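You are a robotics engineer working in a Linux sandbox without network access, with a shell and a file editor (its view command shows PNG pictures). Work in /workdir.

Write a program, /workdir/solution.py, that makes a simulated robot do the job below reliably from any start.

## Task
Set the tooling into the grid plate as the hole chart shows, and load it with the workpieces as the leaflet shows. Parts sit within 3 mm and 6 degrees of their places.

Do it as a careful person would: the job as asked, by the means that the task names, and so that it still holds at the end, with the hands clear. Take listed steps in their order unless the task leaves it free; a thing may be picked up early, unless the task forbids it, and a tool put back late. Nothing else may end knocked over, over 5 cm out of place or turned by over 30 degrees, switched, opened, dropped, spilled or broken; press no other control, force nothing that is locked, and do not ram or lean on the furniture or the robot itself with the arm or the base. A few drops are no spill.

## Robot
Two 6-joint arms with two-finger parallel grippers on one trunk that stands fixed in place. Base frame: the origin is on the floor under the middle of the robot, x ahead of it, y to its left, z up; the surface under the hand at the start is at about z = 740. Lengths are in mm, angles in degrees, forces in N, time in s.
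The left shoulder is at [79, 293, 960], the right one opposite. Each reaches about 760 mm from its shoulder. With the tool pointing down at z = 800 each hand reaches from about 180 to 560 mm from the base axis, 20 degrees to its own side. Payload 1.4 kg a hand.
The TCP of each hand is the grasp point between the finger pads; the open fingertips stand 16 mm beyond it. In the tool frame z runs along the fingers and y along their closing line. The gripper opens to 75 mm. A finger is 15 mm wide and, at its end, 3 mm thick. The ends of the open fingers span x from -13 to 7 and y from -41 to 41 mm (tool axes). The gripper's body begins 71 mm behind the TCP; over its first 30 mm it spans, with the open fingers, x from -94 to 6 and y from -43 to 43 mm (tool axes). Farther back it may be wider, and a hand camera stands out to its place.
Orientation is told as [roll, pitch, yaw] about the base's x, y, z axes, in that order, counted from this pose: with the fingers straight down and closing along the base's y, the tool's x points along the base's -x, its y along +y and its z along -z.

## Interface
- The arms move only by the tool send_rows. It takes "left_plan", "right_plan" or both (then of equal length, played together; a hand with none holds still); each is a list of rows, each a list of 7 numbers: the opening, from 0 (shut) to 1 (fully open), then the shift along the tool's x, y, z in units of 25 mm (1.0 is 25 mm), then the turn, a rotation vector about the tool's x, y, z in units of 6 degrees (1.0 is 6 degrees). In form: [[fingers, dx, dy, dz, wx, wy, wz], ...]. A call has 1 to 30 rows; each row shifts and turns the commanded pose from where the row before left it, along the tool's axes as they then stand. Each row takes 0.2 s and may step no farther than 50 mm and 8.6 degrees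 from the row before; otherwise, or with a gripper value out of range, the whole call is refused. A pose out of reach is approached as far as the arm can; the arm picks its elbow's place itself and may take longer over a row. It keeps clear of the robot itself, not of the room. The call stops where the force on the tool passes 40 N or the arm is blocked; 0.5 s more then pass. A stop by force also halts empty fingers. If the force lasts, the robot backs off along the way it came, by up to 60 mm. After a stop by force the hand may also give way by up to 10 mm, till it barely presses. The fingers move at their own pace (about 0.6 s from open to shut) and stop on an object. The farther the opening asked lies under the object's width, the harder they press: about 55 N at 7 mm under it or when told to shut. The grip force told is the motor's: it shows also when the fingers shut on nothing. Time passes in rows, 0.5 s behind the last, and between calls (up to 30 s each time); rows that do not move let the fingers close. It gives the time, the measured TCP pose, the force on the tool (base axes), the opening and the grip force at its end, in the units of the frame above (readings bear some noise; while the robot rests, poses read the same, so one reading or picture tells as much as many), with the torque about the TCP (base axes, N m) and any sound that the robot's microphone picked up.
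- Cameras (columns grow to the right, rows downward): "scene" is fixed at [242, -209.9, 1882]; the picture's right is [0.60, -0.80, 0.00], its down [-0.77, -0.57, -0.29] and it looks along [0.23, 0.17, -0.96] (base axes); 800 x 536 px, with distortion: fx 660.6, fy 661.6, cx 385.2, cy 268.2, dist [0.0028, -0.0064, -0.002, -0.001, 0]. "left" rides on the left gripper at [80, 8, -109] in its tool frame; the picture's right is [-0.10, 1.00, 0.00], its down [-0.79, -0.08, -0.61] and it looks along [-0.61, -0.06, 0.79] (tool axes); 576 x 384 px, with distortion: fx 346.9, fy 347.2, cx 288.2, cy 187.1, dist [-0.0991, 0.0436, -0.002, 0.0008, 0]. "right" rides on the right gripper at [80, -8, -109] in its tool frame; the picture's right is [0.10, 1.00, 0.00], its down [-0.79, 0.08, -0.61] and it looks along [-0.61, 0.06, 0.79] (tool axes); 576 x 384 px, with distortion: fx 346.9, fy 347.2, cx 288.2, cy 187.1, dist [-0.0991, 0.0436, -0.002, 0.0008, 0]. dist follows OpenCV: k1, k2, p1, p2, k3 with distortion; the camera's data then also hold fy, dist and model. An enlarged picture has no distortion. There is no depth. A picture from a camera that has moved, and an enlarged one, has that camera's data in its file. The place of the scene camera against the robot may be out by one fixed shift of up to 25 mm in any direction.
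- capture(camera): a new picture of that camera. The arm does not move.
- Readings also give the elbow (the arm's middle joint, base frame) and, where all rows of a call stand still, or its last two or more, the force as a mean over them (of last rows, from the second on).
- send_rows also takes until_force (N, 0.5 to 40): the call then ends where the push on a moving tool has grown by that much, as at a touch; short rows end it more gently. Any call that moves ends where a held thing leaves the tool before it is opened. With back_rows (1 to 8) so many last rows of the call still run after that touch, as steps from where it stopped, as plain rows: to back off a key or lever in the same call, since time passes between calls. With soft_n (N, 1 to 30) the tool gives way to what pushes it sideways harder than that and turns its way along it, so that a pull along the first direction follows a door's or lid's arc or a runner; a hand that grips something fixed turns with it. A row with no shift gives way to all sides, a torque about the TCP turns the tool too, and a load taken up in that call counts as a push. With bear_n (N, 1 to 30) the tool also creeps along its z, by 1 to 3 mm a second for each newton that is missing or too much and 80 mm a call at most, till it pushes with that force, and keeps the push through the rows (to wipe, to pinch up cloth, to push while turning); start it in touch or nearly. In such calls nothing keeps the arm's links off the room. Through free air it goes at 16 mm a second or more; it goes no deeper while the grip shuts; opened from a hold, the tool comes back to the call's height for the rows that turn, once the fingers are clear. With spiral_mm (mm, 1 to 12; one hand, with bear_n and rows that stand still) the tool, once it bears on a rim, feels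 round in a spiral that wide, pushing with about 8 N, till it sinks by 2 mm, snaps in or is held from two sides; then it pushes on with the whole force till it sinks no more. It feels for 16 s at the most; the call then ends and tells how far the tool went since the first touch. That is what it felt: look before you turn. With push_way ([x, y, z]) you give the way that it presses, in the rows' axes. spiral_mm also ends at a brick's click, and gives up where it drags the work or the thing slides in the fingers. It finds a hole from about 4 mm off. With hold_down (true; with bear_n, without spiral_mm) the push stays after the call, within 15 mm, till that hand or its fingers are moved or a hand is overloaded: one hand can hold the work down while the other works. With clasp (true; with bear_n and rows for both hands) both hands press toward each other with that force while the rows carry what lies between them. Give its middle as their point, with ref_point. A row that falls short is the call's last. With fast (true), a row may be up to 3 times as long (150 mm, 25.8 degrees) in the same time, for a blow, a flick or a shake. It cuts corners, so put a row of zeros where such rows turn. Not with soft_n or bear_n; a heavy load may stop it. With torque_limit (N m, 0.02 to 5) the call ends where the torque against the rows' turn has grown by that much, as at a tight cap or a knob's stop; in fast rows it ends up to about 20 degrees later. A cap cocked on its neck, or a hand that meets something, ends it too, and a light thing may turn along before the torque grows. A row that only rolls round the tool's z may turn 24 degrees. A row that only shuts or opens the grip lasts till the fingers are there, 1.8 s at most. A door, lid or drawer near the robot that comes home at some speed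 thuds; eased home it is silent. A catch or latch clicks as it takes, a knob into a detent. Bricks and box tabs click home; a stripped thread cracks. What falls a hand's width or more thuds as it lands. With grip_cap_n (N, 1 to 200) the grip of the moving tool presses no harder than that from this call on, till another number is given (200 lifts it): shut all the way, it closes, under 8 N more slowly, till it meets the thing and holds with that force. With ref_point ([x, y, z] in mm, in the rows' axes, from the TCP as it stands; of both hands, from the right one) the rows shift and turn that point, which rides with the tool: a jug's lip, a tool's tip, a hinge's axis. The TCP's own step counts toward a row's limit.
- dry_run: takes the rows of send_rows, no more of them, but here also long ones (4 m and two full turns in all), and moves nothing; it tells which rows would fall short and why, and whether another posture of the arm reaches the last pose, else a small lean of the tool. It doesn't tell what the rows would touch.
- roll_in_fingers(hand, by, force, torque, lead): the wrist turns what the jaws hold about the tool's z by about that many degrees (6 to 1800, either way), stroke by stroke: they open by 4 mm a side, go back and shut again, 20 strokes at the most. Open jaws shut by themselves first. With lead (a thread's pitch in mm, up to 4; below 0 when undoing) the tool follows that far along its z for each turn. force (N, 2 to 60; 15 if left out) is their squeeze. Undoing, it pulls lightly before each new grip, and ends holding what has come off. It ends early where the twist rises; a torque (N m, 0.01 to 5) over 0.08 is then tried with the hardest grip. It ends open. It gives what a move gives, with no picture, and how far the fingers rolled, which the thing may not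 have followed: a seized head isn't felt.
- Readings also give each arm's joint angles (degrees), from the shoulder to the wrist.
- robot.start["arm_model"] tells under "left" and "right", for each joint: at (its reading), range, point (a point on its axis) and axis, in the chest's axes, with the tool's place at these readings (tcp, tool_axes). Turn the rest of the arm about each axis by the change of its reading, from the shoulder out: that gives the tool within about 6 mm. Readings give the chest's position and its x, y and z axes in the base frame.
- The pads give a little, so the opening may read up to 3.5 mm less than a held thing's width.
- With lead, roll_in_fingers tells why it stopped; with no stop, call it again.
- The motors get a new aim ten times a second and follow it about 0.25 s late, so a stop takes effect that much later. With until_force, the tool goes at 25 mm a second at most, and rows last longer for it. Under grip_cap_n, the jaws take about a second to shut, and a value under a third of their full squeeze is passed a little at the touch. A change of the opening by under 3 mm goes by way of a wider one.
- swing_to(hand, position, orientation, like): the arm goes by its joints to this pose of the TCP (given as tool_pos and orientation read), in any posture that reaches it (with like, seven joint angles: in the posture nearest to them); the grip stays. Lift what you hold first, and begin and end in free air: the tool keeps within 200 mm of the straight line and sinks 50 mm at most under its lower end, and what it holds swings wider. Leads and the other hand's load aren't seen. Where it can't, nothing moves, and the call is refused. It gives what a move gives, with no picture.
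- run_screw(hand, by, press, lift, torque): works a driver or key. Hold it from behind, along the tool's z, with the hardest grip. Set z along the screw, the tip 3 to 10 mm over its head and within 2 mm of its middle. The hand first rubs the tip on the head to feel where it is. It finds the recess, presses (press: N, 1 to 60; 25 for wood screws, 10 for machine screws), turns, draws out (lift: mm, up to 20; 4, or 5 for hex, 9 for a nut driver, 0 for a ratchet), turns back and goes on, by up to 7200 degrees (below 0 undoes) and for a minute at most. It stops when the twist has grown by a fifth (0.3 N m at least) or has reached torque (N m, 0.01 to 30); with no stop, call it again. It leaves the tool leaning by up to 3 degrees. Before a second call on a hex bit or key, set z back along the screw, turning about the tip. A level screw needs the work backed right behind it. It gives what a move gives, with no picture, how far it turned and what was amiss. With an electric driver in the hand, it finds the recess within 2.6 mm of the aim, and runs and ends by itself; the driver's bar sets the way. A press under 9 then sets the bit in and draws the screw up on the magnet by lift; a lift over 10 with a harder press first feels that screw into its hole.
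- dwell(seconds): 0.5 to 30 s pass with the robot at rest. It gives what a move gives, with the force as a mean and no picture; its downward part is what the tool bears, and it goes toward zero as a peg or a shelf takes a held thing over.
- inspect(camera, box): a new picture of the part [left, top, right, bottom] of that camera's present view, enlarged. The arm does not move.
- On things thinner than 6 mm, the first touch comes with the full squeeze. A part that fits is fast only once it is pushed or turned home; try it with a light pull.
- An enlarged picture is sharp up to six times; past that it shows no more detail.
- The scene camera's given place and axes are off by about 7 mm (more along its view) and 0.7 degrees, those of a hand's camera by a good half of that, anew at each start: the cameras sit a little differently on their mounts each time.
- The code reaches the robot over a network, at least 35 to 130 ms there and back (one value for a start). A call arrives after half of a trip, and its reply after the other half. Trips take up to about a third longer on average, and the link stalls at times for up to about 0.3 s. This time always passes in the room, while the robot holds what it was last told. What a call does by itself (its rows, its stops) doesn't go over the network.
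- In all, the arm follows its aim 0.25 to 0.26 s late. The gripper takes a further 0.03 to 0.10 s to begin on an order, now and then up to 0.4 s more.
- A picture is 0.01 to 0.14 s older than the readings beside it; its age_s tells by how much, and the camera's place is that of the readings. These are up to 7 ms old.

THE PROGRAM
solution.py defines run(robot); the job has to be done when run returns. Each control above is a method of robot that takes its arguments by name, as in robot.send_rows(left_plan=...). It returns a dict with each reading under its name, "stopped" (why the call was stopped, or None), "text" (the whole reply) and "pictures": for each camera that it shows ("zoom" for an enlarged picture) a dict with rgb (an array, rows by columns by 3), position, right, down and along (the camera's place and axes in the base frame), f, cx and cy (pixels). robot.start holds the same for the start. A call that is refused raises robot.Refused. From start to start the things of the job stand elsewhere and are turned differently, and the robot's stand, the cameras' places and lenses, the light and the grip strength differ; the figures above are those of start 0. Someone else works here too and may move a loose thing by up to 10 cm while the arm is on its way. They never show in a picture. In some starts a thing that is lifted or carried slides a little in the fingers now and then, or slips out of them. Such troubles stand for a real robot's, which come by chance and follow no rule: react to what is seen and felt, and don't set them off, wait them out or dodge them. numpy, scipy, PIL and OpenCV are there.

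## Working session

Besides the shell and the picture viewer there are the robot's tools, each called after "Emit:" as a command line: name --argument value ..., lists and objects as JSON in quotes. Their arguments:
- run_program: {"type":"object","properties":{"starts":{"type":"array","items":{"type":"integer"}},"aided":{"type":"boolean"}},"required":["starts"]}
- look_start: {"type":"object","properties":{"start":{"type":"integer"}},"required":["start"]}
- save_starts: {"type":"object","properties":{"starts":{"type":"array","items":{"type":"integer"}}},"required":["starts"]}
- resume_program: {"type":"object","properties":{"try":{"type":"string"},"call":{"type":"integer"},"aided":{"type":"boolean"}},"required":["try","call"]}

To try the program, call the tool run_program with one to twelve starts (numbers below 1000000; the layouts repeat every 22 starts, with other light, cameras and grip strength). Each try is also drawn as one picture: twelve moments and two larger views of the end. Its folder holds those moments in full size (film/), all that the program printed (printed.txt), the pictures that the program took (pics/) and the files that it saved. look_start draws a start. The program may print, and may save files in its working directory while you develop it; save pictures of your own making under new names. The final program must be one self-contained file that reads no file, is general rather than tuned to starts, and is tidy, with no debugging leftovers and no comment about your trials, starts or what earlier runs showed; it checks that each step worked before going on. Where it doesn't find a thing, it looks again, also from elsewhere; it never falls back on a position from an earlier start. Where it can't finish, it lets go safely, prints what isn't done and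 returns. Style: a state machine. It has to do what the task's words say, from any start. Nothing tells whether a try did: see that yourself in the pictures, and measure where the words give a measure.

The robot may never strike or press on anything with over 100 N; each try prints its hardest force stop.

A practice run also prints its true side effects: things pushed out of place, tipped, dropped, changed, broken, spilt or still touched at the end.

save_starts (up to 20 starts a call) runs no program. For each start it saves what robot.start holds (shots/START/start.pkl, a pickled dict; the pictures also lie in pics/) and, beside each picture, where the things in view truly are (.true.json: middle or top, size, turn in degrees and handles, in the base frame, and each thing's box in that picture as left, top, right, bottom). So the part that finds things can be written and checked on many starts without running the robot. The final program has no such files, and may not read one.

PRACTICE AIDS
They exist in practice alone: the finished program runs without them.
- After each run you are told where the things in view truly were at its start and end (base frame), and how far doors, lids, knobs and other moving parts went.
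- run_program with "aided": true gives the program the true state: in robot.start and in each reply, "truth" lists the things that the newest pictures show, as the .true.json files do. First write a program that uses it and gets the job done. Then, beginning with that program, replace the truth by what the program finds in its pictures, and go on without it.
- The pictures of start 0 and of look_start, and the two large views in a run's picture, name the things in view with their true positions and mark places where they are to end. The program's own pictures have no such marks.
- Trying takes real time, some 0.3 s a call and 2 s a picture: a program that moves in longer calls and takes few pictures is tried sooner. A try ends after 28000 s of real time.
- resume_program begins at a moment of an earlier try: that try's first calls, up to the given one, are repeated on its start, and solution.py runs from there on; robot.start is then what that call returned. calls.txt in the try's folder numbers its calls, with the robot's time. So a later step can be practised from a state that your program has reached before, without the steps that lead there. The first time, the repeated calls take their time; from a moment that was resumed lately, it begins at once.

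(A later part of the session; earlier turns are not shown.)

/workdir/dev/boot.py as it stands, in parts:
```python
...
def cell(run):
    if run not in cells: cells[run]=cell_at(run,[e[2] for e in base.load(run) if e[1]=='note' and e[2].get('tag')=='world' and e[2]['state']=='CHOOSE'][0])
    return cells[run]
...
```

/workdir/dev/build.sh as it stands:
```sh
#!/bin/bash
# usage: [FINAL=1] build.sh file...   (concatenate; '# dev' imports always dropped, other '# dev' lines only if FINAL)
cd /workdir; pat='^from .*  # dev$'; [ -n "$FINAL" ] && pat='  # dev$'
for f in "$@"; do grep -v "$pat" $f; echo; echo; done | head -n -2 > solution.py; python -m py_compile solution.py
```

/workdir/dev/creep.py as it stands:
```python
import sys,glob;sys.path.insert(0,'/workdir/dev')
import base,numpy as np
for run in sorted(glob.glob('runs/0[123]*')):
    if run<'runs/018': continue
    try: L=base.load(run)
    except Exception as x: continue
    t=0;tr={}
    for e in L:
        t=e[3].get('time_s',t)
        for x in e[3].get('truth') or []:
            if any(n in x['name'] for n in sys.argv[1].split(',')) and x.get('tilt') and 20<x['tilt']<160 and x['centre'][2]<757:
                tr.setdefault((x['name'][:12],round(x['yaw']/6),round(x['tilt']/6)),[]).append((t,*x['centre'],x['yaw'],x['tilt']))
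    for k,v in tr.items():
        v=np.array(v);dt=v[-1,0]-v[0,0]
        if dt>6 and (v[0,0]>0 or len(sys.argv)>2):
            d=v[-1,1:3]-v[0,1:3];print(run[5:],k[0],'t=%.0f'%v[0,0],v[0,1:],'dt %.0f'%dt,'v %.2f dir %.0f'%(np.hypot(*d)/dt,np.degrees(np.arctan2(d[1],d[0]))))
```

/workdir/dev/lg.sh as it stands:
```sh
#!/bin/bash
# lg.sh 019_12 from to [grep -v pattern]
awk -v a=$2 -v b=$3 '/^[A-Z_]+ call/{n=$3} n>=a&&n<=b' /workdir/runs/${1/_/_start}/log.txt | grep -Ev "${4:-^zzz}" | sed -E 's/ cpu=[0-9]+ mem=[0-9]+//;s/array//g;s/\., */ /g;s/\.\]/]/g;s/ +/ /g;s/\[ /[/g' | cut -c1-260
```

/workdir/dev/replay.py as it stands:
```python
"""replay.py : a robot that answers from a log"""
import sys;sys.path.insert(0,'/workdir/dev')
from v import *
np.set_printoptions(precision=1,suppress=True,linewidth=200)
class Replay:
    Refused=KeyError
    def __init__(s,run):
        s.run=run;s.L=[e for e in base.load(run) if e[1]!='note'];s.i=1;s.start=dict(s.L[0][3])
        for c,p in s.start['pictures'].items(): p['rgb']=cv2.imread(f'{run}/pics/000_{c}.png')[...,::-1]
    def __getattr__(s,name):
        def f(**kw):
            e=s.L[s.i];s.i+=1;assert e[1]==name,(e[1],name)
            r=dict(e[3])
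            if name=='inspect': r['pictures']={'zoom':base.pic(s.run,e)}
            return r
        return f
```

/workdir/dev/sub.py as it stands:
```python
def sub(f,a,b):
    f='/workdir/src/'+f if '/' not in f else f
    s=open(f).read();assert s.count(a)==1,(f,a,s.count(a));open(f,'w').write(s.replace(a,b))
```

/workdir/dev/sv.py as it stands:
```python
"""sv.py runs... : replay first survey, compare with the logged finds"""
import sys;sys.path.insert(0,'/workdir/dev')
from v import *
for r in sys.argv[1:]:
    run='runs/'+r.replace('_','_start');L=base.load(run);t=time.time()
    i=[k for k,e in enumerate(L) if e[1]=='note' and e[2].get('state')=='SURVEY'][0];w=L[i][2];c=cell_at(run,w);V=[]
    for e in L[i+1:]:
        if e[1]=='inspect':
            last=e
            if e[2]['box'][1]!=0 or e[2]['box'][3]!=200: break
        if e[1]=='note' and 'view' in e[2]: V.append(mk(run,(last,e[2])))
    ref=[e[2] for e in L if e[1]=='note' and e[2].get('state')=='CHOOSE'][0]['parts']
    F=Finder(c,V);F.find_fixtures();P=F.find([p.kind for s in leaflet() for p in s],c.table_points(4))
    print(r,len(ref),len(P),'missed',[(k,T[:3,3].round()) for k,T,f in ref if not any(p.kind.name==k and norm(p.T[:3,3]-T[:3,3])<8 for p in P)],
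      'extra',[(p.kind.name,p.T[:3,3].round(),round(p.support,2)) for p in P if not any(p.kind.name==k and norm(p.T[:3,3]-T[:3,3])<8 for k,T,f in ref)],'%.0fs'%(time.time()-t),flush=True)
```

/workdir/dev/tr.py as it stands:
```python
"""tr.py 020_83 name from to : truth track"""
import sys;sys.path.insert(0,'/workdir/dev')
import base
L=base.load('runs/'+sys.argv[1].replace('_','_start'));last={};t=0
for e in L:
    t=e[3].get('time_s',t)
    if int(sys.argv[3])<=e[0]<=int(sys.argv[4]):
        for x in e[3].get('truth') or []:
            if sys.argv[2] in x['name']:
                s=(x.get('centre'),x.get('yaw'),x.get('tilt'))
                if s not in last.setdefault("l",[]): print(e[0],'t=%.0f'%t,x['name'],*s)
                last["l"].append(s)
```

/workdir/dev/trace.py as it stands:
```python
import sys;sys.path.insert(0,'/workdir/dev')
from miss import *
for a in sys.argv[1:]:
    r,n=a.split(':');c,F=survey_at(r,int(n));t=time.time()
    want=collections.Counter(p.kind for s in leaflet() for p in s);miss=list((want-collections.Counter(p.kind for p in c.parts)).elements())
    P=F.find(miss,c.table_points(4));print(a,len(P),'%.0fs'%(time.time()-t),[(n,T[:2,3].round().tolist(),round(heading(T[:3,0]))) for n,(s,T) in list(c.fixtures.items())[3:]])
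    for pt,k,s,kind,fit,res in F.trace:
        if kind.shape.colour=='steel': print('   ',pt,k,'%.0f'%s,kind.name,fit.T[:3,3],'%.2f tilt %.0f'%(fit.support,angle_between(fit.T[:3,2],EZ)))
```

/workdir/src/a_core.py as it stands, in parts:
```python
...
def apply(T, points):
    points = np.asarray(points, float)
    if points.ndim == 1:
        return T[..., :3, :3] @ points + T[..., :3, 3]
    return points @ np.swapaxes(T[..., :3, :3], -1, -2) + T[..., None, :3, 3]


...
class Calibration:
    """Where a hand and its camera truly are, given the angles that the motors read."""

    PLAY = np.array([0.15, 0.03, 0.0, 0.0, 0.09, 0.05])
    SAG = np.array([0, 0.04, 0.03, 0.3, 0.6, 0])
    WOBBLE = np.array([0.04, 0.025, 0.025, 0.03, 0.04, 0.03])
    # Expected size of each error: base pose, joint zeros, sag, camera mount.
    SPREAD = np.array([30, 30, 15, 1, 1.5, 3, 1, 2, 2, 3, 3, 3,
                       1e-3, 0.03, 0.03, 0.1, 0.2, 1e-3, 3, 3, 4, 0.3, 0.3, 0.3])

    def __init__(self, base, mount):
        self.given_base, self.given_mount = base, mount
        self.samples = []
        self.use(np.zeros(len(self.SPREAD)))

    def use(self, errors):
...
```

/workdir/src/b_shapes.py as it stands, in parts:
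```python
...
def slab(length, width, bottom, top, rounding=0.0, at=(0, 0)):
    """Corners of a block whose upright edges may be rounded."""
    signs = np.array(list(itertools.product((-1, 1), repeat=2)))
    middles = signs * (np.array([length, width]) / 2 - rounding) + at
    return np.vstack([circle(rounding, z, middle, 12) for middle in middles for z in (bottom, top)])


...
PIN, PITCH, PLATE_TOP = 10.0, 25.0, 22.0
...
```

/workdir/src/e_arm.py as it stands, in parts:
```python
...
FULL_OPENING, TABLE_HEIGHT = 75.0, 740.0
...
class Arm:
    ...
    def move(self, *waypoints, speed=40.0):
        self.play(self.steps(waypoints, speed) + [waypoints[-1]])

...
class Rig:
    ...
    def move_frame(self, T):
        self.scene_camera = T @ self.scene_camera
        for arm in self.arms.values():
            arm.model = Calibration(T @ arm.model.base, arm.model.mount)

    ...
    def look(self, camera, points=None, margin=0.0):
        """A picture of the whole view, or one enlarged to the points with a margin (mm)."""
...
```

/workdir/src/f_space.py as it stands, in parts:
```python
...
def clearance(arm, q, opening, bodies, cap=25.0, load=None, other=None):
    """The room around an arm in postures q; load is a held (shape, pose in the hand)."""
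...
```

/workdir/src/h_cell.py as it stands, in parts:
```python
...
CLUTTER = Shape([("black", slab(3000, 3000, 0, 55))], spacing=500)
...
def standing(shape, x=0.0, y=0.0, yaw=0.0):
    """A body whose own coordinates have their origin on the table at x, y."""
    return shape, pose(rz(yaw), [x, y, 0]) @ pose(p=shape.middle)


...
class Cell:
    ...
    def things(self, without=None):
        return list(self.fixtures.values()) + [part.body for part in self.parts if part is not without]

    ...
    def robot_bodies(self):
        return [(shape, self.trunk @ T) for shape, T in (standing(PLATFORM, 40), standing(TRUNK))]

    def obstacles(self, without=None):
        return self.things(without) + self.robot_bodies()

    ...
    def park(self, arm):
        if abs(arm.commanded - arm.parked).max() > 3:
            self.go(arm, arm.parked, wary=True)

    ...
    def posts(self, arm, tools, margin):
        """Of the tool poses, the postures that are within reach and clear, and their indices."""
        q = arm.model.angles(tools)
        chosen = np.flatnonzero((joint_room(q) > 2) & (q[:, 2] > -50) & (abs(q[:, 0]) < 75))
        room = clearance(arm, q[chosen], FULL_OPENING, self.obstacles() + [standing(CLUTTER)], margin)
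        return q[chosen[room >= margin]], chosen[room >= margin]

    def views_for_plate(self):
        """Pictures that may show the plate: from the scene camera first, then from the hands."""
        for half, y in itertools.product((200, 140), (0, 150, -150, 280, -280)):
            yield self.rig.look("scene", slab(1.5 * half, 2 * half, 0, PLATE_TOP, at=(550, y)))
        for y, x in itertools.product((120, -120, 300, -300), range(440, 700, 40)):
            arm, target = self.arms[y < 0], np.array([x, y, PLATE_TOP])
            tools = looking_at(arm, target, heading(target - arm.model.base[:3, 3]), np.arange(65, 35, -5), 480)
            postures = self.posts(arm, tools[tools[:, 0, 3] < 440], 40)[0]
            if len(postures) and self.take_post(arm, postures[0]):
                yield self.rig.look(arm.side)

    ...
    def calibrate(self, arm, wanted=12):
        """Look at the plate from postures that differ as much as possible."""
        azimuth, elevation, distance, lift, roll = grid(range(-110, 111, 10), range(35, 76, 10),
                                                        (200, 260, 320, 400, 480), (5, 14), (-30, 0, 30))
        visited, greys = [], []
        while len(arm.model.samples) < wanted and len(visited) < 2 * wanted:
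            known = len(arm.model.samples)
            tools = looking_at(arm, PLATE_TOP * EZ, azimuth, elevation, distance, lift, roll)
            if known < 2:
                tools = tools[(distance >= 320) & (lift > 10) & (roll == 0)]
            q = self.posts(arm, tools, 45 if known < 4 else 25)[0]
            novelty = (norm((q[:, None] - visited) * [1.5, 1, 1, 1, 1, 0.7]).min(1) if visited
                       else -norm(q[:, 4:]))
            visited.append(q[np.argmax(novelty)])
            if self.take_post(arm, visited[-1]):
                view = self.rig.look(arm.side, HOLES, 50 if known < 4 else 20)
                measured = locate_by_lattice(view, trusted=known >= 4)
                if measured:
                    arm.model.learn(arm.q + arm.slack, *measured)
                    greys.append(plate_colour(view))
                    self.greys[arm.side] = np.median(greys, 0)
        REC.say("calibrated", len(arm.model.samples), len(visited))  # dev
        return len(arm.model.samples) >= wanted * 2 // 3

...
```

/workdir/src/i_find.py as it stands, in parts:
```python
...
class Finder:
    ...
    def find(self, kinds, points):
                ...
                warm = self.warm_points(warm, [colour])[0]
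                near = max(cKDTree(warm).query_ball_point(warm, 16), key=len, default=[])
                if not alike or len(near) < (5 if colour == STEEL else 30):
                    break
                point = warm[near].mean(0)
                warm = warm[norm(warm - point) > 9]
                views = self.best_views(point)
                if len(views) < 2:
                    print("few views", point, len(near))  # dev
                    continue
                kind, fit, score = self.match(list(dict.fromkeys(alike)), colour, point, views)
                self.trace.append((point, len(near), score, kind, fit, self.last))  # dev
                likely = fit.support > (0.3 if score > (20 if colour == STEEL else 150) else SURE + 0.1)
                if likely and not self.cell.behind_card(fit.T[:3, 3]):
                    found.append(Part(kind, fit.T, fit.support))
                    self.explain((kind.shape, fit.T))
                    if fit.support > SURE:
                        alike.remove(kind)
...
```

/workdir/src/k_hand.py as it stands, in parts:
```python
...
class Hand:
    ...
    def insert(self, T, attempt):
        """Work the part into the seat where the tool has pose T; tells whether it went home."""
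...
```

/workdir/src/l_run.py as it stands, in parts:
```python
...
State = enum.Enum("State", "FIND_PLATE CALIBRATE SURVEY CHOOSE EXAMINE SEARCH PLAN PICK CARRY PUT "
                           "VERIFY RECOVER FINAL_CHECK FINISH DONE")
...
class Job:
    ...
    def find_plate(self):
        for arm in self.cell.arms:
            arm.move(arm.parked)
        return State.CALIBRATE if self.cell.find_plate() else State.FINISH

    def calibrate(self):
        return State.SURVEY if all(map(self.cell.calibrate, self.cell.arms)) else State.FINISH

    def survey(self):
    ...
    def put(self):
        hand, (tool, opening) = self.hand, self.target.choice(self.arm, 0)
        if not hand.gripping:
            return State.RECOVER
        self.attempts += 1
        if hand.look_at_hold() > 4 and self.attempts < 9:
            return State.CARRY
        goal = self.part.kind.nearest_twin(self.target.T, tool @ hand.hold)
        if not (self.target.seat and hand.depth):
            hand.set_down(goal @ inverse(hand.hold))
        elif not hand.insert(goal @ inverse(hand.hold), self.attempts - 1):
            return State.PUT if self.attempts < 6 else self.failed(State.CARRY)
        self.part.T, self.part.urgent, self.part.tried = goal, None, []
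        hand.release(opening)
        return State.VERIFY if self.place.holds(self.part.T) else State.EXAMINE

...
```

```bash
cd /workdir && python - <<'E'
import sys;sys.path.insert(0,'dev')
from sub import sub
sub('i_find.py','''                    print("few views", point, len(near))  # dev
''','')
sub('h_cell.py','''        room = clearance(arm, q[chosen], FULL_OPENING, self.obstacles() + [standing(CLUTTER)], margin)
        return q[chosen[room >= margin]], chosen[room >= margin]
''','''        for bodies, room in ((self.things() + [standing(CLUTTER)], margin), (self.robot_bodies(), min(margin, 28))):
            chosen = chosen[clearance(arm, q[chosen], FULL_OPENING, bodies, room) >= room]
        return q[chosen], chosen
''')
sub('a_core.py','SPREAD = np.array([30, 30, 15, 1,','SPREAD = np.array([30, 30, 8, 1,')
sub('h_cell.py','''            yield self.rig.look("scene", slab(1.5 * half, 2 * half, 0, PLATE_TOP, at=(550, y)))
''','''            yield self.rig.look("scene", apply(self.trunk, slab(1.5 * half, 2 * half, 0, PLATE_TOP, at=(550, y))))
''')
sub('h_cell.py','self.arms[y < 0], np.array([x, y, PLATE_TOP])','self.arms[y < 0], apply(self.trunk, [x, y, PLATE_TOP])')
sub('h_cell.py','''        visited, greys = [], []
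''','''        azimuth += self.random.uniform(-5, 5)
        visited, greys = [], []
''')
sub('h_cell.py','''            q = self.posts(arm, tools, 45 if known < 4 else 25)[0]
''','''            q = self.posts(arm, tools, 45 if known < 4 else 25)[0]
            if not len(q):
                break
''')
sub('e_arm.py','Calibration(T @ arm.model.base, arm.model.mount)','Calibration(T @ arm.model.given_base, arm.model.given_mount)')
sub('l_run.py','''        return State.SURVEY if all(map(self.cell.calibrate, self.cell.arms)) else State.FINISH
''','''        self.attempts += 1
        if all(map(self.cell.calibrate, self.cell.arms)):
            return State.SURVEY
        return State.FIND_PLATE if self.attempts < 4 else State.FINISH
''')
sub('l_run.py','''        for arm in self.cell.arms:
            arm.move(arm.parked)
''','''        for arm in self.cell.arms:
            if self.cell.fixtures:
                self.cell.park(arm)
            else:
                arm.move(arm.parked)
''')
E
dev/lg.sh 032_275 322 360 "zzz" | cut -c1-150 | head -40
```

```text
CARRY call 323 t=400 vee block at D5-D7
 hold 0.80 (first 0.79) [-0.15 -0.67 -0.39 0.14 -0.12 0.03] opening 19.7
 target [50. 25. 30] True 1.0
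PUT call 326 t=407 vee block at D5-D7
 hold 0.81 (first 0.81) [-0.01 -0.01 0.05 -0.08 -0. 0.08] opening 19.7
 approach cost -2.4 way 1, reverse -1.0
 settle [0.56 -2.4 2.87] load 2.8 +0.3
 sight 0.85 [-1.78 -0.44 -0.89] 1 q3 -3
 align -0.29
 glide [-4.37 0.41 -1. ] [0.49 0.68 -0.22] [-2. 1.4 2.6]
 glide [0.37 0.63 -4.7 ] [0.09 -0.32 -0.33] [1.6 -2.3 -0.3]
 glide [-2.15 -0.88 -4.71] [-0.27 -0.14 -0.75] [2.7 0.4 -3.6]
STOP ['put', 'insert', 'glide', 'play'] stopped in row 2 (left hand): the force on the tool passed its limit at 40 N (the readings are from after the 
RECOVER call 333 t=419 vee block at D5-D7
 glide [-0.98 -0.51 0.65] [0.01 0.21 -0.09] [3.6 -1.7 -4.6]
CARRY call 336 t=423 vee block at D5-D7
 hold 0.80 (first 0.80) [-0.06 -0.01 0.05 -0.07 0.3 0.05] opening 19.7
 target [50. 25. 30] True 1.0
PUT call 339 t=425 vee block at D5-D7
 hold 0.77 (first 0.77) [-0.06 0.06 0.05 -0.13 -0.05 -0.14] opening 19.7
 approach cost -2.4 way 1, reverse -1.0
 settle [1.01 -0.32 2.32] load 2.8 +0.6
 sight 0.86 [-0.81 1.13 -1.05] 1 q3 -3
 align -0.38
 glide [-2.13 1.71 -0.59] [0.29 0.48 -0.09] [-1.9 1. 0.3]
 glide [0.63 1.68 -3.96] [-0.01 -0.05 -0.09] [6.5 -3.5 -1.6]
 glide [-1.56 1.22 -5.03] [-0.27 -0.14 -0.17] [3.7 -0.7 -2.8]
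 glide [-1.19 0.92 -0.58] [0.28 0.41 -0.34] [-4.5 3.3 2.9]
 INSERT vee block 3 rise -0.8 [-30. 60. -21. -73. 19. 21] True
 glide [-1.96 0.08 -3.78] [0.29 0.52 0. ] [0. -0.2 -2. ]
VERIFY call 349 t=442 vee block at D5-D7
 shown vee block at D5-D7 0.84 [1.16 -0.02 -0.17 -0.03 -0.31 -0.52]
CHOOSE call 350 t=442 vee block at D5-D7
EXAMINE call 350 t=442 stud at A3
 measure stud 0.80/0.38 [-195.66 78.82 16.61] [-0.4 0.74 0.81] tilt 0 2
PLAN call 354 t=451 stud at A3
 plan 0.5 [('left', ([-25 100 28]), ([-35 29 31 -73 -2 -7]), ([-22 53 -16 -50 2 5]))] [0.52]
PICK call 354 t=451 stud at A3
 settle [0.72 0.14 1.3 ] load 0.0 +0.8
 sight 0.79 [0.3 1.4 -0.1] 1 q3 29
```

```bash
cd /workdir && R=$(ls -d runs/03[012]_* | grep -v start272 | sed 's/runs.//;s/_start/_/'); A=$(echo $R | cut -d' ' -f1-13); B=$(echo $R | cut -d' ' -f14-); (timeout 570 python dev/sv.py $A > /tmp/a.txt 2>&1 & timeout 570 python dev/sv.py $B > /tmp/b.txt 2>&1; wait); cat /tmp/a.txt /tmp/b.txt | grep -v "16 16 missed \[\] extra \[\]" | cut -c1-260; cat /tmp/a.txt /tmp/b.txt | wc -l
```

```text
030_254 15 16 missed [] extra [('stud', array([-86., 133.,  17.]), np.float64(0.76))] 19s
030_256 16 16 missed [('knob nest', array([-201.,  324.,   21.]))] extra [('knob nest', array([-201.,  324.,   11.]), np.float64(0.77))] 13s
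032_275 15 16 missed [] extra [('stud', array([-142.,   39.,   16.]), np.float64(0.76))] 14s
26
```

```bash
cd /workdir && for r in 292:434 314:401 336:414; do s=${r%:*}; n=${r#*:}; dev/lg.sh 032_$s $n $((n+55)) "glide\|settle\|align\|sight\|approach\|^P\|^CA\|^VE\|^EX\|^CH" | cut -c1-130 | grep -a "measure man\|target\|INSERT man"; done; python dev/tr.py 032_276 vee 150 340 | cut -c1-100 | tail -24
```

```text
 measure mandrel 0.76/0.56 [113.92 363.61 17.51] [0.52 -0.42 0.79] tilt 46 2
 target [-67. 47. 37] False 0.6
 measure mandrel 0.76/0.25 [-69.5 47.53 34.84] [-2.48 0.84 -2.23] tilt 26 2
 target [25. -25. 29] True 0.4
 INSERT mandrel 0 rise -0.4 [-27. 54. -13. -74. -1. -5] True
 measure mandrel 0.75/0.53 [114.77 364.37 16.69] [0.41 0.32 -0.22] tilt 45 2
 target [-67. 47. 37] False 0.5
 measure mandrel 0.71/0.28 [-70.24 48.14 35.07] [-3.22 1.44 -1.99] tilt 23 2
 target [25. -25. 29] True 0.4
 INSERT mandrel 0 rise -0.6 [-28. 56. -18. -68. 0. -5] True
 measure mandrel 0.79/0.60 [114.21 364.26 16.84] [-0.22 0.04 1.95] tilt 46 2
 target [-67. 47. 37] False 0.4
 measure mandrel 0.75/0.34 [-69.78 47.64 34.91] [-2.75 0.94 -2.15] tilt 24 2
 target [25. -25. 29] True 0.3
 INSERT mandrel 0 rise -0.3 [-27. 56. -19. -67. -1. -5] True
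175 t=246 vee block [345.0, 532.0, 772.0] -113.0 0
176 t=248 vee block [345.0, 532.0, 758.0] -113.0 0
177 t=250 vee block [345.0, 532.0, 758.0] -112.0 0
192 t=272 vee block [348.0, 534.0, 795.0] -113.0 1
194 t=278 vee block [581.0, 170.0, 836.0] -90.0 1
197 t=283 vee block [579.0, 171.0, 789.0] -90.0 11
201 t=285 vee block [579.0, 171.0, 788.0] -90.0 11
203 t=286 vee block [578.0, 170.0, 788.0] -90.0 11
205 t=288 vee block [579.0, 170.0, 784.0] -90.0 11
206 t=291 vee block [576.0, 171.0, 781.0] -90.0 12
207 t=293 vee block [580.0, 170.0, 771.0] -90.0 0
208 t=295 vee block [580.0, 170.0, 770.0] -90.0 0
225 t=325 vee block [602.0, 539.0, 758.0] 36.0 0
226 t=328 vee block [601.0, 539.0, 793.0] 36.0 0
228 t=330 vee block [490.0, 512.0, 750.0] 94.0 90
275 t=382 vee block [490.0, 512.0, 750.0] 75.0 90
276 t=384 vee block [490.0, 511.0, 787.0] -154.0 90
277 t=384 vee block [490.0, 511.0, 787.0] -157.0 90
278 t=389 vee block [349.0, 433.0, 816.0] 112.0 2
281 t=394 vee block [346.0, 434.0, 774.0] 112.0 0
282 t=396 vee block [347.0, 436.0, 758.0] 112.0 0
283 t=397 vee block [347.0, 436.0, 758.0] 112.0 1
298 t=422 vee block [349.0, 436.0, 794.0] 112.0 1
300 t=424 vee block [396.0, 422.0, 758.0] 180.0 82
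```

```bash
cd /workdir && for f in runs/0[23]*/log.txt; do awk -v r=${f:5:12} '/^PLAN/{p=$0} /opening .* of/{o=$2" of "$4} /^  hold/{h=$0} /^STOP.*(held thing|force on|blocked)/{n=split(p,a,"mem=[0-9]+ "); print r, a[2], "|", o, "|", substr($0,1,110)}' $f; done | sed "s/the held thing left.*/SLIP/;s/stopped in//;s/the force on.*/FORCE/" | cut -c1-170
```

```text
020_start66/ vee block at D5-D7 | 65.8 of 66 | STOP ['carry', 'travel', 'go', 'move', 'play']  row 10 (left hand): SLIP
020_start66/ shaft at A6-D6 | 23.3 of 24 | STOP ['pick', 'lift', 'glide', 'play']  row 10 (right hand): SLIP
020_start83/ stud at A3 | 11.8 of 13 | STOP ['put', 'insert', 'glide', 'play']  row 2 (left hand): FORCE
021_start102 black ring at J6 | 35.0 of 36 | STOP ['carry', 'travel', 'go', 'move', 'play']  row 7 (right hand): SLIP
021_start103 stud at A3 |  | STOP ['pick', 'grip', 'glide', 'play']  row 9 (right hand): FORCE
021_start103 stud at A3 |  | STOP ['pick', 'grip', 'glide', 'play']  row 9 (right hand): FORCE
021_start103 stud at A3 |  | STOP ['pick', 'grip', 'glide', 'play']  row 9 (right hand): FORCE
021_start90/ vee block at A5-A7 | 19.6 of 20 | STOP ['pick', 'lift', 'glide', 'play']  row 10 (left hand): SLIP
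021_start97/ orange knob at F2-J2 | 0.0 of 24 | STOP ['pick', 'release', 'glide', 'play']  row 8 (right hand): FORCE
024_start119 shaft at A6-D6 | 23.3 of 24 | STOP ['pick', 'lift', 'glide', 'play']  row 10 (right hand): SLIP
024_start126 shaft at A6-D6 | 23.4 of 24 | STOP ['pick', 'lift', 'glide', 'play']  row 10 (right hand): SLIP
024_start127 shaft at A6-D6 | 23.2 of 24 | STOP ['carry', 'travel', 'go', 'move', 'play']  row 10 (right hand): SLIP
025_start135 vee block at A5-A7 | 19.7 of 20 | STOP ['pick', 'lift', 'glide', 'play']  row 10 (left hand): SLIP
025_start135 black ring at J6 | 34.8 of 36 | STOP ['pick', 'lift', 'glide', 'play']  row 10 (right hand): SLIP
025_start138 mandrel at J6 | 28.3 of 30 | STOP ['carry', 'travel', 'go', 'move', 'play']  row 15 (left hand): SLIP
025_start140 vee block at D5-D7 | 19.8 of 20 | STOP ['pick', 'lift', 'glide', 'play']  row 10 (right hand): SLIP
025_start140 stud at D3 | 11.2 of 13 | STOP ['put', 'insert', 'settle', 'play']  row 9 (left hand): SLIP
025_start142 orange knob at F2-J2 | 22.2 of 24 | STOP ['put', 'set_down', 'settle', 'play']  row 10 (right hand): SLIP
026_start143 stud at D3 | 11.6 of 13 | STOP ['put', 'insert', 'glide', 'play']  row 2 (left hand): FORCE
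026_start145 black ring at J6 | 34.3 of 36 | STOP ['carry', 'travel', 'go', 'move', 'play']  row 9 (right hand): SLIP
027_start149 shaft at A6-D6 | 15.1 of 16 | STOP ['carry', 'travel', 'go', 'move', 'play']  row 1 (right hand): SLIP
027_start149 vee block at A5-A7 | 19.7 of 20 | STOP ['pick', 'lift', 'glide', 'play']  row 10 (left hand): SLIP
027_start153 vee block at D5-D7 | 19.7 of 20 | STOP ['pick', 'lift', 'glide', 'play']  row 10 (left hand): SLIP
028_start171 shaft at A6-D6 | 14.5 of 16 | STOP ['carry', 'travel', 'go', 'move', 'play']  row 8 (right hand): SLIP
028_start184 vee block at D5-D7 | 65.6 of 66 | STOP ['pick', 'lift', 'glide', 'play']  row 10 (left hand): SLIP
028_start184 vee block at D5-D7 | 19.7 of 20 | STOP ['carry', 'travel', 'go', 'move', 'play']  row 8 (right hand): SLIP
028_start184 shaft at A6-D6 | 23.2 of 24 | STOP ['carry', 'travel', 'go', 'move', 'play']  row 9 (right hand): SLIP
028_start184 black ring at J6 | 34.6 of 36 | STOP ['pick', 'lift', 'glide', 'play']  row 10 (right hand): SLIP
028_start193 shaft at A6-D6 |  | STOP ['pick', 'grip', 'glide', 'play']  row 9 (right hand): FORCE
029_start215 vee block at A5-A7 | 19.8 of 20 | STOP ['pick', 'lift', 'glide', 'play']  row 10 (left hand): SLIP
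029_start218 shaft at A6-D6 | 15.1 of 16 | STOP ['pick', 'lift', 'glide', 'play']  row 10 (left hand): SLIP
029_start218 shaft at A6-D6 | 23.1 of 24 | STOP ['pick', 'lift', 'glide', 'play']  row 10 (left hand): SLIP
029_start222 vee block at D5-D7 | 19.7 of 20 | STOP ['carry', 'travel', 'go', 'move', 'play']  row 1 (left hand): SLIP
029_start225 mandrel at J6 | 28.3 of 30 | STOP ['put', 'insert', 'glide', 'play']  row 8 (right hand): the arm was blocked; the commanded pose
029_start229 mandrel at F5 | 18.5 of 20 | STOP ['put', 'insert', 'glide', 'play']  row 4 (left hand): FORCE
029_start229 mandrel at F5 | 18.5 of 20 | STOP ['put', 'insert', 'glide', 'play']  row 8 (left hand): the arm was blocked; the commanded pose 
029_start237 shaft at A6-D6 | 15.1 of 16 | STOP ['carry', 'travel', 'go', 'move', 'play']  row 9 (right hand): SLIP
030_start254 vee block at D5-D7 | 65.8 of 66 | STOP ['carry', 'travel', 'go', 'move', 'play']  row 7 (left hand): SLIP
030_start261 knob nest at F2-J2 | 37.5 of 38 | STOP ['carry', 'travel', 'go', 'move', 'play']  row 1 (right hand): SLIP
031_start265 vee block at A5-A7 | 19.8 of 20 | STOP ['carry', 'travel', 'go', 'move', 'play']  row 10 (left hand): SLIP
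032_start275 vee block at D5-D7 | 19.7 of 20 | STOP ['put', 'insert', 'glide', 'play']  row 2 (left hand): FORCE
032_start276 vee block at D5-D7 | 65.7 of 66 | STOP ['carry', 'travel', 'go', 'move', 'play']  row 10 (left hand): SLIP
032_start276 vee block at D5-D7 | 19.8 of 20 | STOP ['carry', 'travel', 'go', 'move', 'play']  row 8 (left hand): SLIP
```

```bash
cd /workdir && dev/build.sh src/*.py dev/rec.py && cp -r src bak/src033
```

```text
(no output)
```

Emit:
run_program --starts '[272,277,278,279,280,281,282,283,284]' --aided true

```text
start 272: the program ran to its end; ended at 1674 s after 1097 calls; force stops 0; side effects: none; picture: runs/033_start272/film.png
truly, at the start (base frame, mm): vee block middle [578.0, 358.0, 758.0], turned 141.0 degrees; vee block middle [456.0, 145.0, 750.0], turned -53.0 degrees; stepped shaft middle [706.0, -190.0, 752.0], turned -85.0 degrees; support stud middle [721.0, 321.0, 756.0], turned -120.0 degrees; support stud middle [704.0, 1.0, 756.0], turned 107.0 degrees; support stud middle [715.0, -81.0, 756.0], turned 153.0 degrees; support stud middle [320.0, 147.0, 756.0], turned 145.0 degrees; blank nameplate middle [586.0, -434.0, 761.0], turned -89.0 degrees; ring mandrel middle [563.0, 272.0, 755.0], turned 132.0 degrees; brass bearing ring middle [425.0, -309.0, 747.0], turned 91.0 degrees; ring mandrel middle [407.0, -182.0, 757.0], turned 160.0 degrees; black bearing ring middle [508.0, -358.0, 759.0], turned -34.0 degrees; knob nest middle [555.0, 96.0, 759.0], turned -90.0 degrees; green knob middle [454.0, -241.0, 750.0], turned -106.0 degrees; blue knob middle [520.0, -555.0, 750.0], turned -96.0 degrees; orange knob middle [499.0, -439.0, 762.0], turned -75.0 degrees
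truly, at the end (base frame, mm): vee block middle [630.0, -105.0, 770.0], turned 90.0 degrees; vee block middle [630.0, -30.0, 770.0], turned -90.0 degrees; stepped shaft middle [630.0, -69.0, 785.0], turned 90.0 degrees; support stud middle [555.0, -105.0, 768.0], turned -169.0 degrees; support stud middle [530.0, -30.0, 768.0], turned 75.0 degrees; support stud middle [530.0, -105.0, 768.0], turned 135.0 degrees; support stud middle [555.0, -30.0, 768.0], turned 116.0 degrees; blank nameplate middle [543.0, -67.0, 779.0], turned 90.0 degrees; ring mandrel middle [605.0, -155.0, 769.0], turned 83.0 degrees; brass bearing ring middle [604.0, -156.0, 781.0], turned 106.0 degrees; ring mandrel middle [630.0, -230.0, 769.0], turned 134.0 degrees; black bearing ring middle [629.0, -230.0, 781.0], turned -30.0 degrees; knob nest middle [530.0, -193.0, 764.0], turned -90.0 degrees; green knob middle [530.0, -157.0, 779.0], turned 14.0 degrees; blue knob middle [530.0, -193.0, 779.0], turned -68.0 degrees; orange knob middle [530.0, -228.0, 779.0], turned -41.0 degrees
All parts are in place.

start 277: the program ran to its end; ended at 1336 s after 798 calls; force stops 0; side effects: none; picture: runs/033_start277/film.png
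truly, at the start (base frame, mm): vee block middle [645.0, 500.0, 758.0], turned 93.0 degrees; vee block middle [482.0, 506.0, 758.0], turned 35.0 degrees; stepped shaft middle [518.0, -159.0, 764.0], turned 162.0 degrees; support stud middle [645.0, 209.0, 746.0], turned -35.0 degrees; support stud middle [483.0, 200.0, 756.0], turned -22.0 degrees; support stud middle [341.0, 193.0, 756.0], turned 4.0 degrees; support stud middle [668.0, 229.0, 746.0], turned 85.0 degrees; blank nameplate middle [529.0, -255.0, 761.0], turned -94.0 degrees; ring mandrel middle [326.0, 370.0, 757.0], turned -126.0 degrees; brass bearing ring middle [413.0, -109.0, 747.0], turned 106.0 degrees; ring mandrel middle [279.0, 231.0, 757.0], turned 15.0 degrees; black bearing ring middle [387.0, -168.0, 747.0], turned 85.0 degrees; knob nest middle [348.0, 98.0, 752.0], turned 139.0 degrees; green knob middle [604.0, -374.0, 750.0], turned -38.0 degrees; blue knob middle [407.0, -24.0, 750.0], turned 116.0 degrees; orange knob middle [553.0, -345.0, 750.0], turned -111.0 degrees
truly, at the end (base frame, mm): vee block middle [580.0, 95.0, 770.0], turned -90.0 degrees; vee block middle [580.0, 170.0, 770.0], turned 90.0 degrees; stepped shaft middle [580.0, 134.0, 785.0], turned 90.0 degrees; support stud middle [480.0, 170.0, 768.0], turned -116.0 degrees; support stud middle [505.0, 95.0, 768.0], turned 111.0 degrees; support stud middle [505.0, 170.0, 768.0], turned -79.0 degrees; support stud middle [480.0, 95.0, 768.0], turned 54.0 degrees; blank nameplate middle [493.0, 131.0, 779.0], turned -90.0 degrees; ring mandrel middle [555.0, 45.0, 769.0], turned 173.0 degrees; brass bearing ring middle [554.0, 45.0, 781.0], turned 94.0 degrees; ring mandrel middle [580.0, -30.0, 769.0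], turned -44.0 degrees; black bearing ring middle [580.0, -30.0, 781.0], turned 83.0 degrees; knob nest middle [480.0, 8.0, 764.0], turned 90.0 degrees; green knob middle [480.0, 43.0, 779.0], turned 19.0 degrees; blue knob middle [479.0, 8.0, 779.0], turned 89.0 degrees; orange knob middle [479.0, -27.0, 779.0], turned 11.0 degrees
All parts are in place.

start 278: the program ran to its end; ended at 1458 s after 912 calls; force stops 0; side effects: none; picture: runs/033_start278/film.png
truly, at the start (base frame, mm): vee block middle [572.0, 159.0, 758.0], turned 77.0 degrees; vee block middle [536.0, 467.0, 758.0], turned 41.0 degrees; stepped shaft middle [508.0, -187.0, 764.0], turned -24.0 degrees; support stud middle [383.0, 199.0, 756.0], turned -48.0 degrees; support stud middle [448.0, 251.0, 756.0], turned -32.0 degrees; support stud middle [431.0, 100.0, 756.0], turned -39.0 degrees; support stud middle [451.0, 146.0, 756.0], turned -96.0 degrees; blank nameplate middle [580.0, -292.0, 761.0], turned -90.0 degrees; ring mandrel middle [662.0, 453.0, 757.0], turned 133.0 degrees; brass bearing ring middle [633.0, -375.0, 755.0], turned 167.0 degrees; ring mandrel middle [731.0, -67.0, 757.0], turned -174.0 degrees; black bearing ring middle [438.0, -108.0, 747.0], turned -135.0 degrees; knob nest middle [378.0, 343.0, 752.0], turned -143.0 degrees; green knob middle [558.0, -386.0, 750.0], turned 173.0 degrees; blue knob middle [500.0, -291.0, 762.0], turned -40.0 degrees; orange knob middle [418.0, -305.0, 750.0], turned -110.0 degrees
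truly, at the end (base frame, mm): vee block middle [630.0, 45.0, 770.0], turned 90.0 degrees; vee block middle [630.0, 120.0, 770.0], turned 90.0 degrees; stepped shaft middle [630.0, 84.0, 785.0], turned -90.0 degrees; support stud middle [555.0, 120.0, 768.0], turned -56.0 degrees; support stud middle [555.0, 45.0, 768.0], turned -56.0 degrees; support stud middle [530.0, 120.0, 768.0], turned -25.0 degrees; support stud middle [530.0, 45.0, 768.0], turned -101.0 degrees; blank nameplate middle [543.0, 83.0, 779.0], turned -91.0 degrees; ring mandrel middle [630.0, -80.0, 769.0], turned 105.0 degrees; brass bearing ring middle [605.0, -5.0, 781.0], turned -121.0 degrees; ring mandrel middle [605.0, -5.0, 769.0], turned 155.0 degrees; black bearing ring middle [630.0, -81.0, 781.0], turned -149.0 degrees; knob nest middle [530.0, -43.0, 764.0], turned 90.0 degrees; green knob middle [530.0, -7.0, 779.0], turned -79.0 degrees; blue knob middle [529.0, -43.0, 779.0], turned -4.0 degrees; orange knob middle [529.0, -78.0, 779.0], turned -100.0 degrees
All parts are in place.

start 279: the program ran to its end; ended at 1180 s after 686 calls; force stops 0; side effects: none; picture: runs/033_start279/film.png
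truly, at the start (base frame, mm): vee block middle [368.0, 220.0, 758.0], turned -4.0 degrees; vee block middle [561.0, 374.0, 758.0], turned -68.0 degrees; stepped shaft middle [713.0, -363.0, 752.0], turned -74.0 degrees; support stud middle [709.0, -48.0, 756.0], turned -49.0 degrees; support stud middle [482.0, 383.0, 756.0], turned -60.0 degrees; support stud middle [305.0, 70.0, 756.0], turned -35.0 degrees; support stud middle [421.0, 138.0, 756.0], turned -80.0 degrees; blank nameplate middle [580.0, -388.0, 761.0], turned -89.0 degrees; ring mandrel middle [467.0, -122.0, 757.0], turned -38.0 degrees; brass bearing ring middle [412.0, -362.0, 747.0], turned -116.0 degrees; ring mandrel middle [636.0, 378.0, 757.0], turned 106.0 degrees; black bearing ring middle [482.0, -466.0, 755.0], turned -59.0 degrees; knob nest middle [445.0, 78.0, 755.0], turned -171.0 degrees; green knob middle [463.0, -261.0, 750.0], turned 75.0 degrees; blue knob middle [589.0, -252.0, 762.0], turned -143.0 degrees; orange knob middle [561.0, -512.0, 750.0], turned 59.0 degrees
truly, at the end (base frame, mm): vee block middle [630.0, -55.0, 770.0], turned -90.0 degrees; vee block middle [630.0, 20.0, 770.0], turned -90.0 degrees; stepped shaft middle [630.0, -18.0, 785.0], turned -90.0 degrees; support stud middle [530.0, -55.0, 768.0], turned -42.0 degrees; support stud middle [530.0, 20.0, 768.0], turned -114.0 degrees; support stud middle [555.0, 20.0, 768.0], turned -56.0 degrees; support stud middle [555.0, -55.0, 768.0], turned -102.0 degrees; blank nameplate middle [543.0, -18.0, 779.0], turned 90.0 degrees; ring mandrel middle [630.0, -180.0, 769.0], turned -29.0 degrees; brass bearing ring middle [604.0, -105.0, 781.0], turned -103.0 degrees; ring mandrel middle [605.0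, -105.0, 769.0], turned 78.0 degrees; black bearing ring middle [630.0, -180.0, 781.0], turned 85.0 degrees; knob nest middle [530.0, -143.0, 764.0], turned -90.0 degrees; green knob middle [530.0, -108.0, 779.0], turned 103.0 degrees; blue knob middle [530.0, -143.0, 779.0], turned -118.0 degrees; orange knob middle [530.0, -178.0, 779.0], turned 104.0 degrees
All parts are in place.

start 280: the program ran to its end; ended at 1335 s after 845 calls; force stops 0; side effects: none; picture: runs/033_start280/film.png
truly, at the start (base frame, mm): vee block middle [283.0, 387.0, 758.0], turned 114.0 degrees; vee block middle [294.0, 244.0, 758.0], turned 119.0 degrees; stepped shaft middle [504.0, -401.0, 752.0], turned 22.0 degrees; support stud middle [392.0, 276.0, 756.0], turned 173.0 degrees; support stud middle [699.0, 365.0, 756.0], turned -127.0 degrees; support stud middle [657.0, 319.0, 756.0], turned 178.0 degrees; support stud middle [673.0, 198.0, 756.0], turned 93.0 degrees; blank nameplate middle [560.0, -226.0, 761.0], turned -85.0 degrees; ring mandrel middle [583.0, 488.0, 757.0], turned 89.0 degrees; brass bearing ring middle [489.0, -70.0, 756.0], turned 40.0 degrees; ring mandrel middle [369.0, 202.0, 757.0], turned -169.0 degrees; black bearing ring middle [383.0, -74.0, 747.0], turned 116.0 degrees; knob nest middle [478.0, 558.0, 752.0], turned 162.0 degrees; green knob middle [377.0, 97.0, 750.0], turned 52.0 degrees; blue knob middle [456.0, -146.0, 762.0], turned -21.0 degrees; orange knob middle [679.0, -213.0, 752.0], turned -86.0 degrees
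truly, at the end (base frame, mm): vee block middle [580.0, 95.0, 770.0], turned 90.0 degrees; vee block middle [580.0, 170.0, 770.0], turned 90.0 degrees; stepped shaft middle [580.0, 131.0, 785.0], turned 90.0 degrees; support stud middle [505.0, 170.0, 768.0], turned -97.0 degrees; support stud middle [480.0, 95.0, 768.0], turned -166.0 degrees; support stud middle [505.0, 95.0, 768.0], turned 145.0 degrees; support stud middle [480.0, 170.0, 768.0], turned 92.0 degrees; blank nameplate middle [492.0, 134.0, 779.0], turned -90.0 degrees; ring mandrel middle [555.0, 45.0, 769.0], turned 42.0 degrees; brass bearing ring middle [555.0, 45.0, 781.0], turned -34.0 degrees; ring mandrel middle [580.0, -30.0, 769.0], turned 157.0 degrees; black bearing ring middle [580.0, -31.0, 781.0], turned 104.0 degrees; knob nest middle [480.0, 7.0, 764.0], turned 90.0 degrees; green knob middle [479.0, 42.0, 779.0], turned -49.0 degrees; blue knob middle [479.0, 7.0, 779.0], turned -54.0 degrees; orange knob middle [479.0, -28.0, 779.0], turned -130.0 degrees
All parts are in place.

start 281: the program ran to its end; ended at 1579 s after 949 calls; force stops 0; side effects: none; picture: runs/033_start281/film.png
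truly, at the start (base frame, mm): vee block middle [487.0, 61.0, 755.0], turned 95.0 degrees; vee block middle [700.0, 389.0, 758.0], turned 93.0 degrees; stepped shaft middle [748.0, -263.0, 752.0], turned -81.0 degrees; support stud middle [531.0, 392.0, 756.0], turned 163.0 degrees; support stud middle [620.0, 57.0, 756.0], turned -34.0 degrees; support stud middle [341.0, 320.0, 756.0], turned -132.0 degrees; support stud middle [357.0, 359.0, 756.0], turned -168.0 degrees; blank nameplate middle [599.0, -399.0, 761.0], turned -83.0 degrees; ring mandrel middle [668.0, 341.0, 757.0], turned 3.0 degrees; brass bearing ring middle [461.0, -244.0, 747.0], turned 143.0 degrees; ring mandrel middle [711.0, 176.0, 757.0], turned 179.0 degrees; black bearing ring middle [491.0, -399.0, 756.0], turned 62.0 degrees; knob nest middle [418.0, 269.0, 752.0], turned -117.0 degrees; green knob middle [422.0, -128.0, 750.0], turned -124.0 degrees; blue knob middle [447.0, -319.0, 750.0], turned -80.0 degrees; orange knob middle [554.0, -411.0, 762.0], turned 98.0 degrees
truly, at the end (base frame, mm): vee block middle [630.0, -55.0, 770.0], turned 90.0 degrees; vee block middle [630.0, 20.0, 770.0], turned 90.0 degrees; stepped shaft middle [630.0, -18.0, 785.0], turned 90.0 degrees; support stud middle [555.0, -55.0, 768.0], turned 116.0 degrees; support stud middle [530.0, -55.0, 768.0], turned -18.0 degrees; support stud middle [530.0, 20.0, 768.0], turned -163.0 degrees; support stud middle [555.0, 20.0, 768.0], turned 146.0 degrees; blank nameplate middle [541.0, -16.0, 779.0], turned 90.0 degrees; ring mandrel middle [630.0, -180.0, 769.0], turned -60.0 degrees; brass bearing ring middle [604.0, -105.0, 781.0], turned 142.0 degrees; ring mandrel middle [605.0, -105.0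, 769.0], turned 158.0 degrees; black bearing ring middle [630.0, -180.0, 781.0], turned 118.0 degrees; knob nest middle [530.0, -143.0, 764.0], turned 90.0 degrees; green knob middle [530.0, -107.0, 779.0], turned -132.0 degrees; blue knob middle [530.0, -142.0, 779.0], turned -38.0 degrees; orange knob middle [529.0, -178.0, 779.0], turned 150.0 degrees
All parts are in place.

start 282: the program ran to its end; ended at 1291 s after 802 calls; force stops 0; side effects: none; picture: runs/033_start282/film.png
truly, at the start (base frame, mm): vee block middle [389.0, 291.0, 758.0], turned -69.0 degrees; vee block middle [578.0, 328.0, 765.0], turned -90.0 degrees; stepped shaft middle [684.0, -195.0, 752.0], turned 96.0 degrees; support stud middle [656.0, 406.0, 756.0], turned 167.0 degrees; support stud middle [661.0, 442.0, 756.0], turned -172.0 degrees; support stud middle [542.0, 491.0, 756.0], turned 164.0 degrees; support stud middle [386.0, 8.0, 756.0], turned 18.0 degrees; blank nameplate middle [529.0, -282.0, 761.0], turned -88.0 degrees; ring mandrel middle [392.0, 440.0, 757.0], turned 83.0 degrees; brass bearing ring middle [422.0, -380.0, 747.0], turned 162.0 degrees; ring mandrel middle [515.0, 429.0, 757.0], turned 77.0 degrees; black bearing ring middle [614.0, -321.0, 759.0], turned -103.0 degrees; knob nest middle [482.0, 244.0, 759.0], turned -90.0 degrees; green knob middle [423.0, -118.0, 754.0], turned 12.0 degrees; blue knob middle [644.0, -383.0, 750.0], turned 92.0 degrees; orange knob middle [378.0, -288.0, 750.0], turned -135.0 degrees
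truly, at the end (base frame, mm): vee block middle [580.0, 120.0, 770.0], turned -91.0 degrees; vee block middle [580.0, 45.0, 770.0], turned -91.0 degrees; stepped shaft middle [580.0, 82.0, 785.0], turned 90.0 degrees; support stud middle [480.0, 45.0, 768.0], turned 124.0 degrees; support stud middle [505.0, 45.0, 768.0], turned 107.0 degrees; support stud middle [505.0, 120.0, 768.0], turned 33.0 degrees; blank nameplate middle [492.0, 83.0, 779.0], turned -90.0 degrees; ring mandrel middle [580.0, -80.0, 769.0], turned 33.0 degrees; brass bearing ring middle [555.0, -5.0, 781.0], turned 178.0 degrees; ring mandrel middle [555.0, -5.0, 769.0], turned 7.0 degrees; black bearing ring middle [579.0, -80.0, 781.0], turned -73.0 degrees; knob nest middle [480.0, -43.0, 764.0], turned -90.0 degrees; green knob middle [479.0, -7.0, 779.0], turned -42.0 degrees; blue knob middle [480.0, -43.0, 779.0], turned 125.0 degrees; orange knob middle [479.0, -78.0, 779.0], turned -15.0 degrees
All parts are in place.

start 283: the program ran to its end; ended at 1041 s after 663 calls; force stops 0; side effects: none; picture: runs/033_start283/film.png
truly, at the start (base frame, mm): vee block middle [334.0, 459.0, 758.0], turned 89.0 degrees; vee block middle [325.0, 349.0, 758.0], turned -49.0 degrees; stepped shaft middle [622.0, -154.0, 764.0], turned -129.0 degrees; support stud middle [543.0, 434.0, 756.0], turned 27.0 degrees; support stud middle [380.0, 24.0, 756.0], turned 23.0 degrees; support stud middle [377.0, 276.0, 756.0], turned 16.0 degrees; support stud middle [656.0, 363.0, 756.0], turned -77.0 degrees; blank nameplate middle [530.0, -292.0, 761.0], turned -90.0 degrees; ring mandrel middle [477.0, 163.0, 755.0], turned -10.0 degrees; brass bearing ring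 middle [359.0, -211.0, 747.0], turned 40.0 degrees; ring mandrel middle [459.0, 450.0, 757.0], turned 2.0 degrees; black bearing ring middle [407.0, -379.0, 747.0], turned 55.0 degrees; knob nest middle [275.0, 206.0, 752.0], turned 169.0 degrees; green knob middle [431.0, -120.0, 750.0], turned -16.0 degrees; blue knob middle [509.0, -155.0, 762.0], turned -121.0 degrees; orange knob middle [596.0, -396.0, 750.0], turned -168.0 degrees
truly, at the end (base frame, mm): vee block middle [580.0, 45.0, 770.0], turned 90.0 degrees; vee block middle [580.0, 120.0, 770.0], turned -90.0 degrees; stepped shaft middle [580.0, 82.0, 785.0], turned -90.0 degrees; support stud middle [505.0, 45.0, 768.0], turned -14.0 degrees; support stud middle [480.0, 120.0, 768.0], turned 60.0 degrees; support stud middle [505.0, 120.0, 768.0], turned 99.0 degrees; support stud middle [480.0, 45.0, 768.0], turned -117.0 degrees; blank nameplate middle [491.0, 81.0, 779.0], turned 90.0 degrees; ring mandrel middle [580.0, -80.0, 769.0], turned 49.0 degrees; brass bearing ring middle [554.0, -6.0, 781.0], turned 86.0 degrees; ring mandrel middle [555.0, -5.0, 769.0], turned -45.0 degrees; black bearing ring middle [580.0, -80.0, 781.0], turned 98.0 degrees; knob nest middle [480.0, -43.0, 764.0], turned 90.0 degrees; green knob middle [479.0, -8.0, 779.0], turned -7.0 degrees; blue knob middle [479.0, -42.0, 779.0], turned -127.0 degrees; orange knob middle [479.0, -78.0, 779.0], turned -128.0 degrees
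All parts are in place.

start 284: the program ran to its end; ended at 1128 s after 709 calls; force stops 0; side effects: none; picture: runs/033_start284/film.png
truly, at the start (base frame, mm): vee block middle [333.0, 222.0, 758.0], turned -122.0 degrees; vee block middle [563.0, 639.0, 758.0], turned -102.0 degrees; stepped shaft middle [661.0, 52.0, 752.0], turned 92.0 degrees; support stud middle [650.0, 295.0, 756.0], turned -105.0 degrees; support stud middle [396.0, 411.0, 746.0], turned 88.0 degrees; support stud middle [353.0, 332.0, 756.0], turned -152.0 degrees; support stud middle [281.0, 420.0, 756.0], turned -32.0 degrees; blank nameplate middle [510.0, -161.0, 761.0], turned -87.0 degrees; ring mandrel middle [358.0, 552.0, 757.0], turned -180.0 degrees; brass bearing ring middle [561.0, -253.0, 747.0], turned -165.0 degrees; ring mandrel middle [482.0, 593.0, 757.0], turned 53.0 degrees; black bearing ring middle [405.0, 86.0, 747.0], turned 5.0 degrees; knob nest middle [482.0, 394.0, 759.0], turned -90.0 degrees; green knob middle [554.0, -67.0, 762.0], turned -28.0 degrees; blue knob middle [490.0, 9.0, 750.0], turned -32.0 degrees; tooling holder middle [530.0, 442.0, 748.0], turned -90.0 degrees
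truly, at the end (base frame, mm): vee block middle [580.0, 270.0, 770.0], turned -90.0 degrees; vee block middle [580.0, 195.0, 770.0], turned -90.0 degrees; stepped shaft middle [580.0, 233.0, 785.0], turned -90.0 degrees; support stud middle [480.0, 270.0, 768.0], turned -134.0 degrees; support stud middle [480.0, 195.0, 768.0], turned 56.0 degrees; support stud middle [505.0, 270.0, 768.0], turned -101.0 degrees; support stud middle [505.0, 195.0, 768.0], turned -22.0 degrees; blank nameplate middle [491.0, 233.0, 779.0], turned -90.0 degrees; ring mandrel middle [555.0, 145.0, 769.0], turned 116.0 degrees; brass bearing ring middle [556.0, 146.0, 781.0], turned 173.0 degrees; ring mandrel middle [580.0, 70.0, 769.0], turned -11.0 degrees; black bearing ring middle [579.0, 70.0, 781.0], turned -42.0 degrees; knob nest middle [480.0, 107.0, 764.0], turned 90.0 degrees; green knob middle [479.0, 142.0, 779.0], turned -12.0 degrees; blue knob middle [480.0, 108.0, 779.0], turned -2.0 degrees; orange knob middle [479.0, 72.0, 779.0], turned -150.0 degrees
All parts are in place.
```

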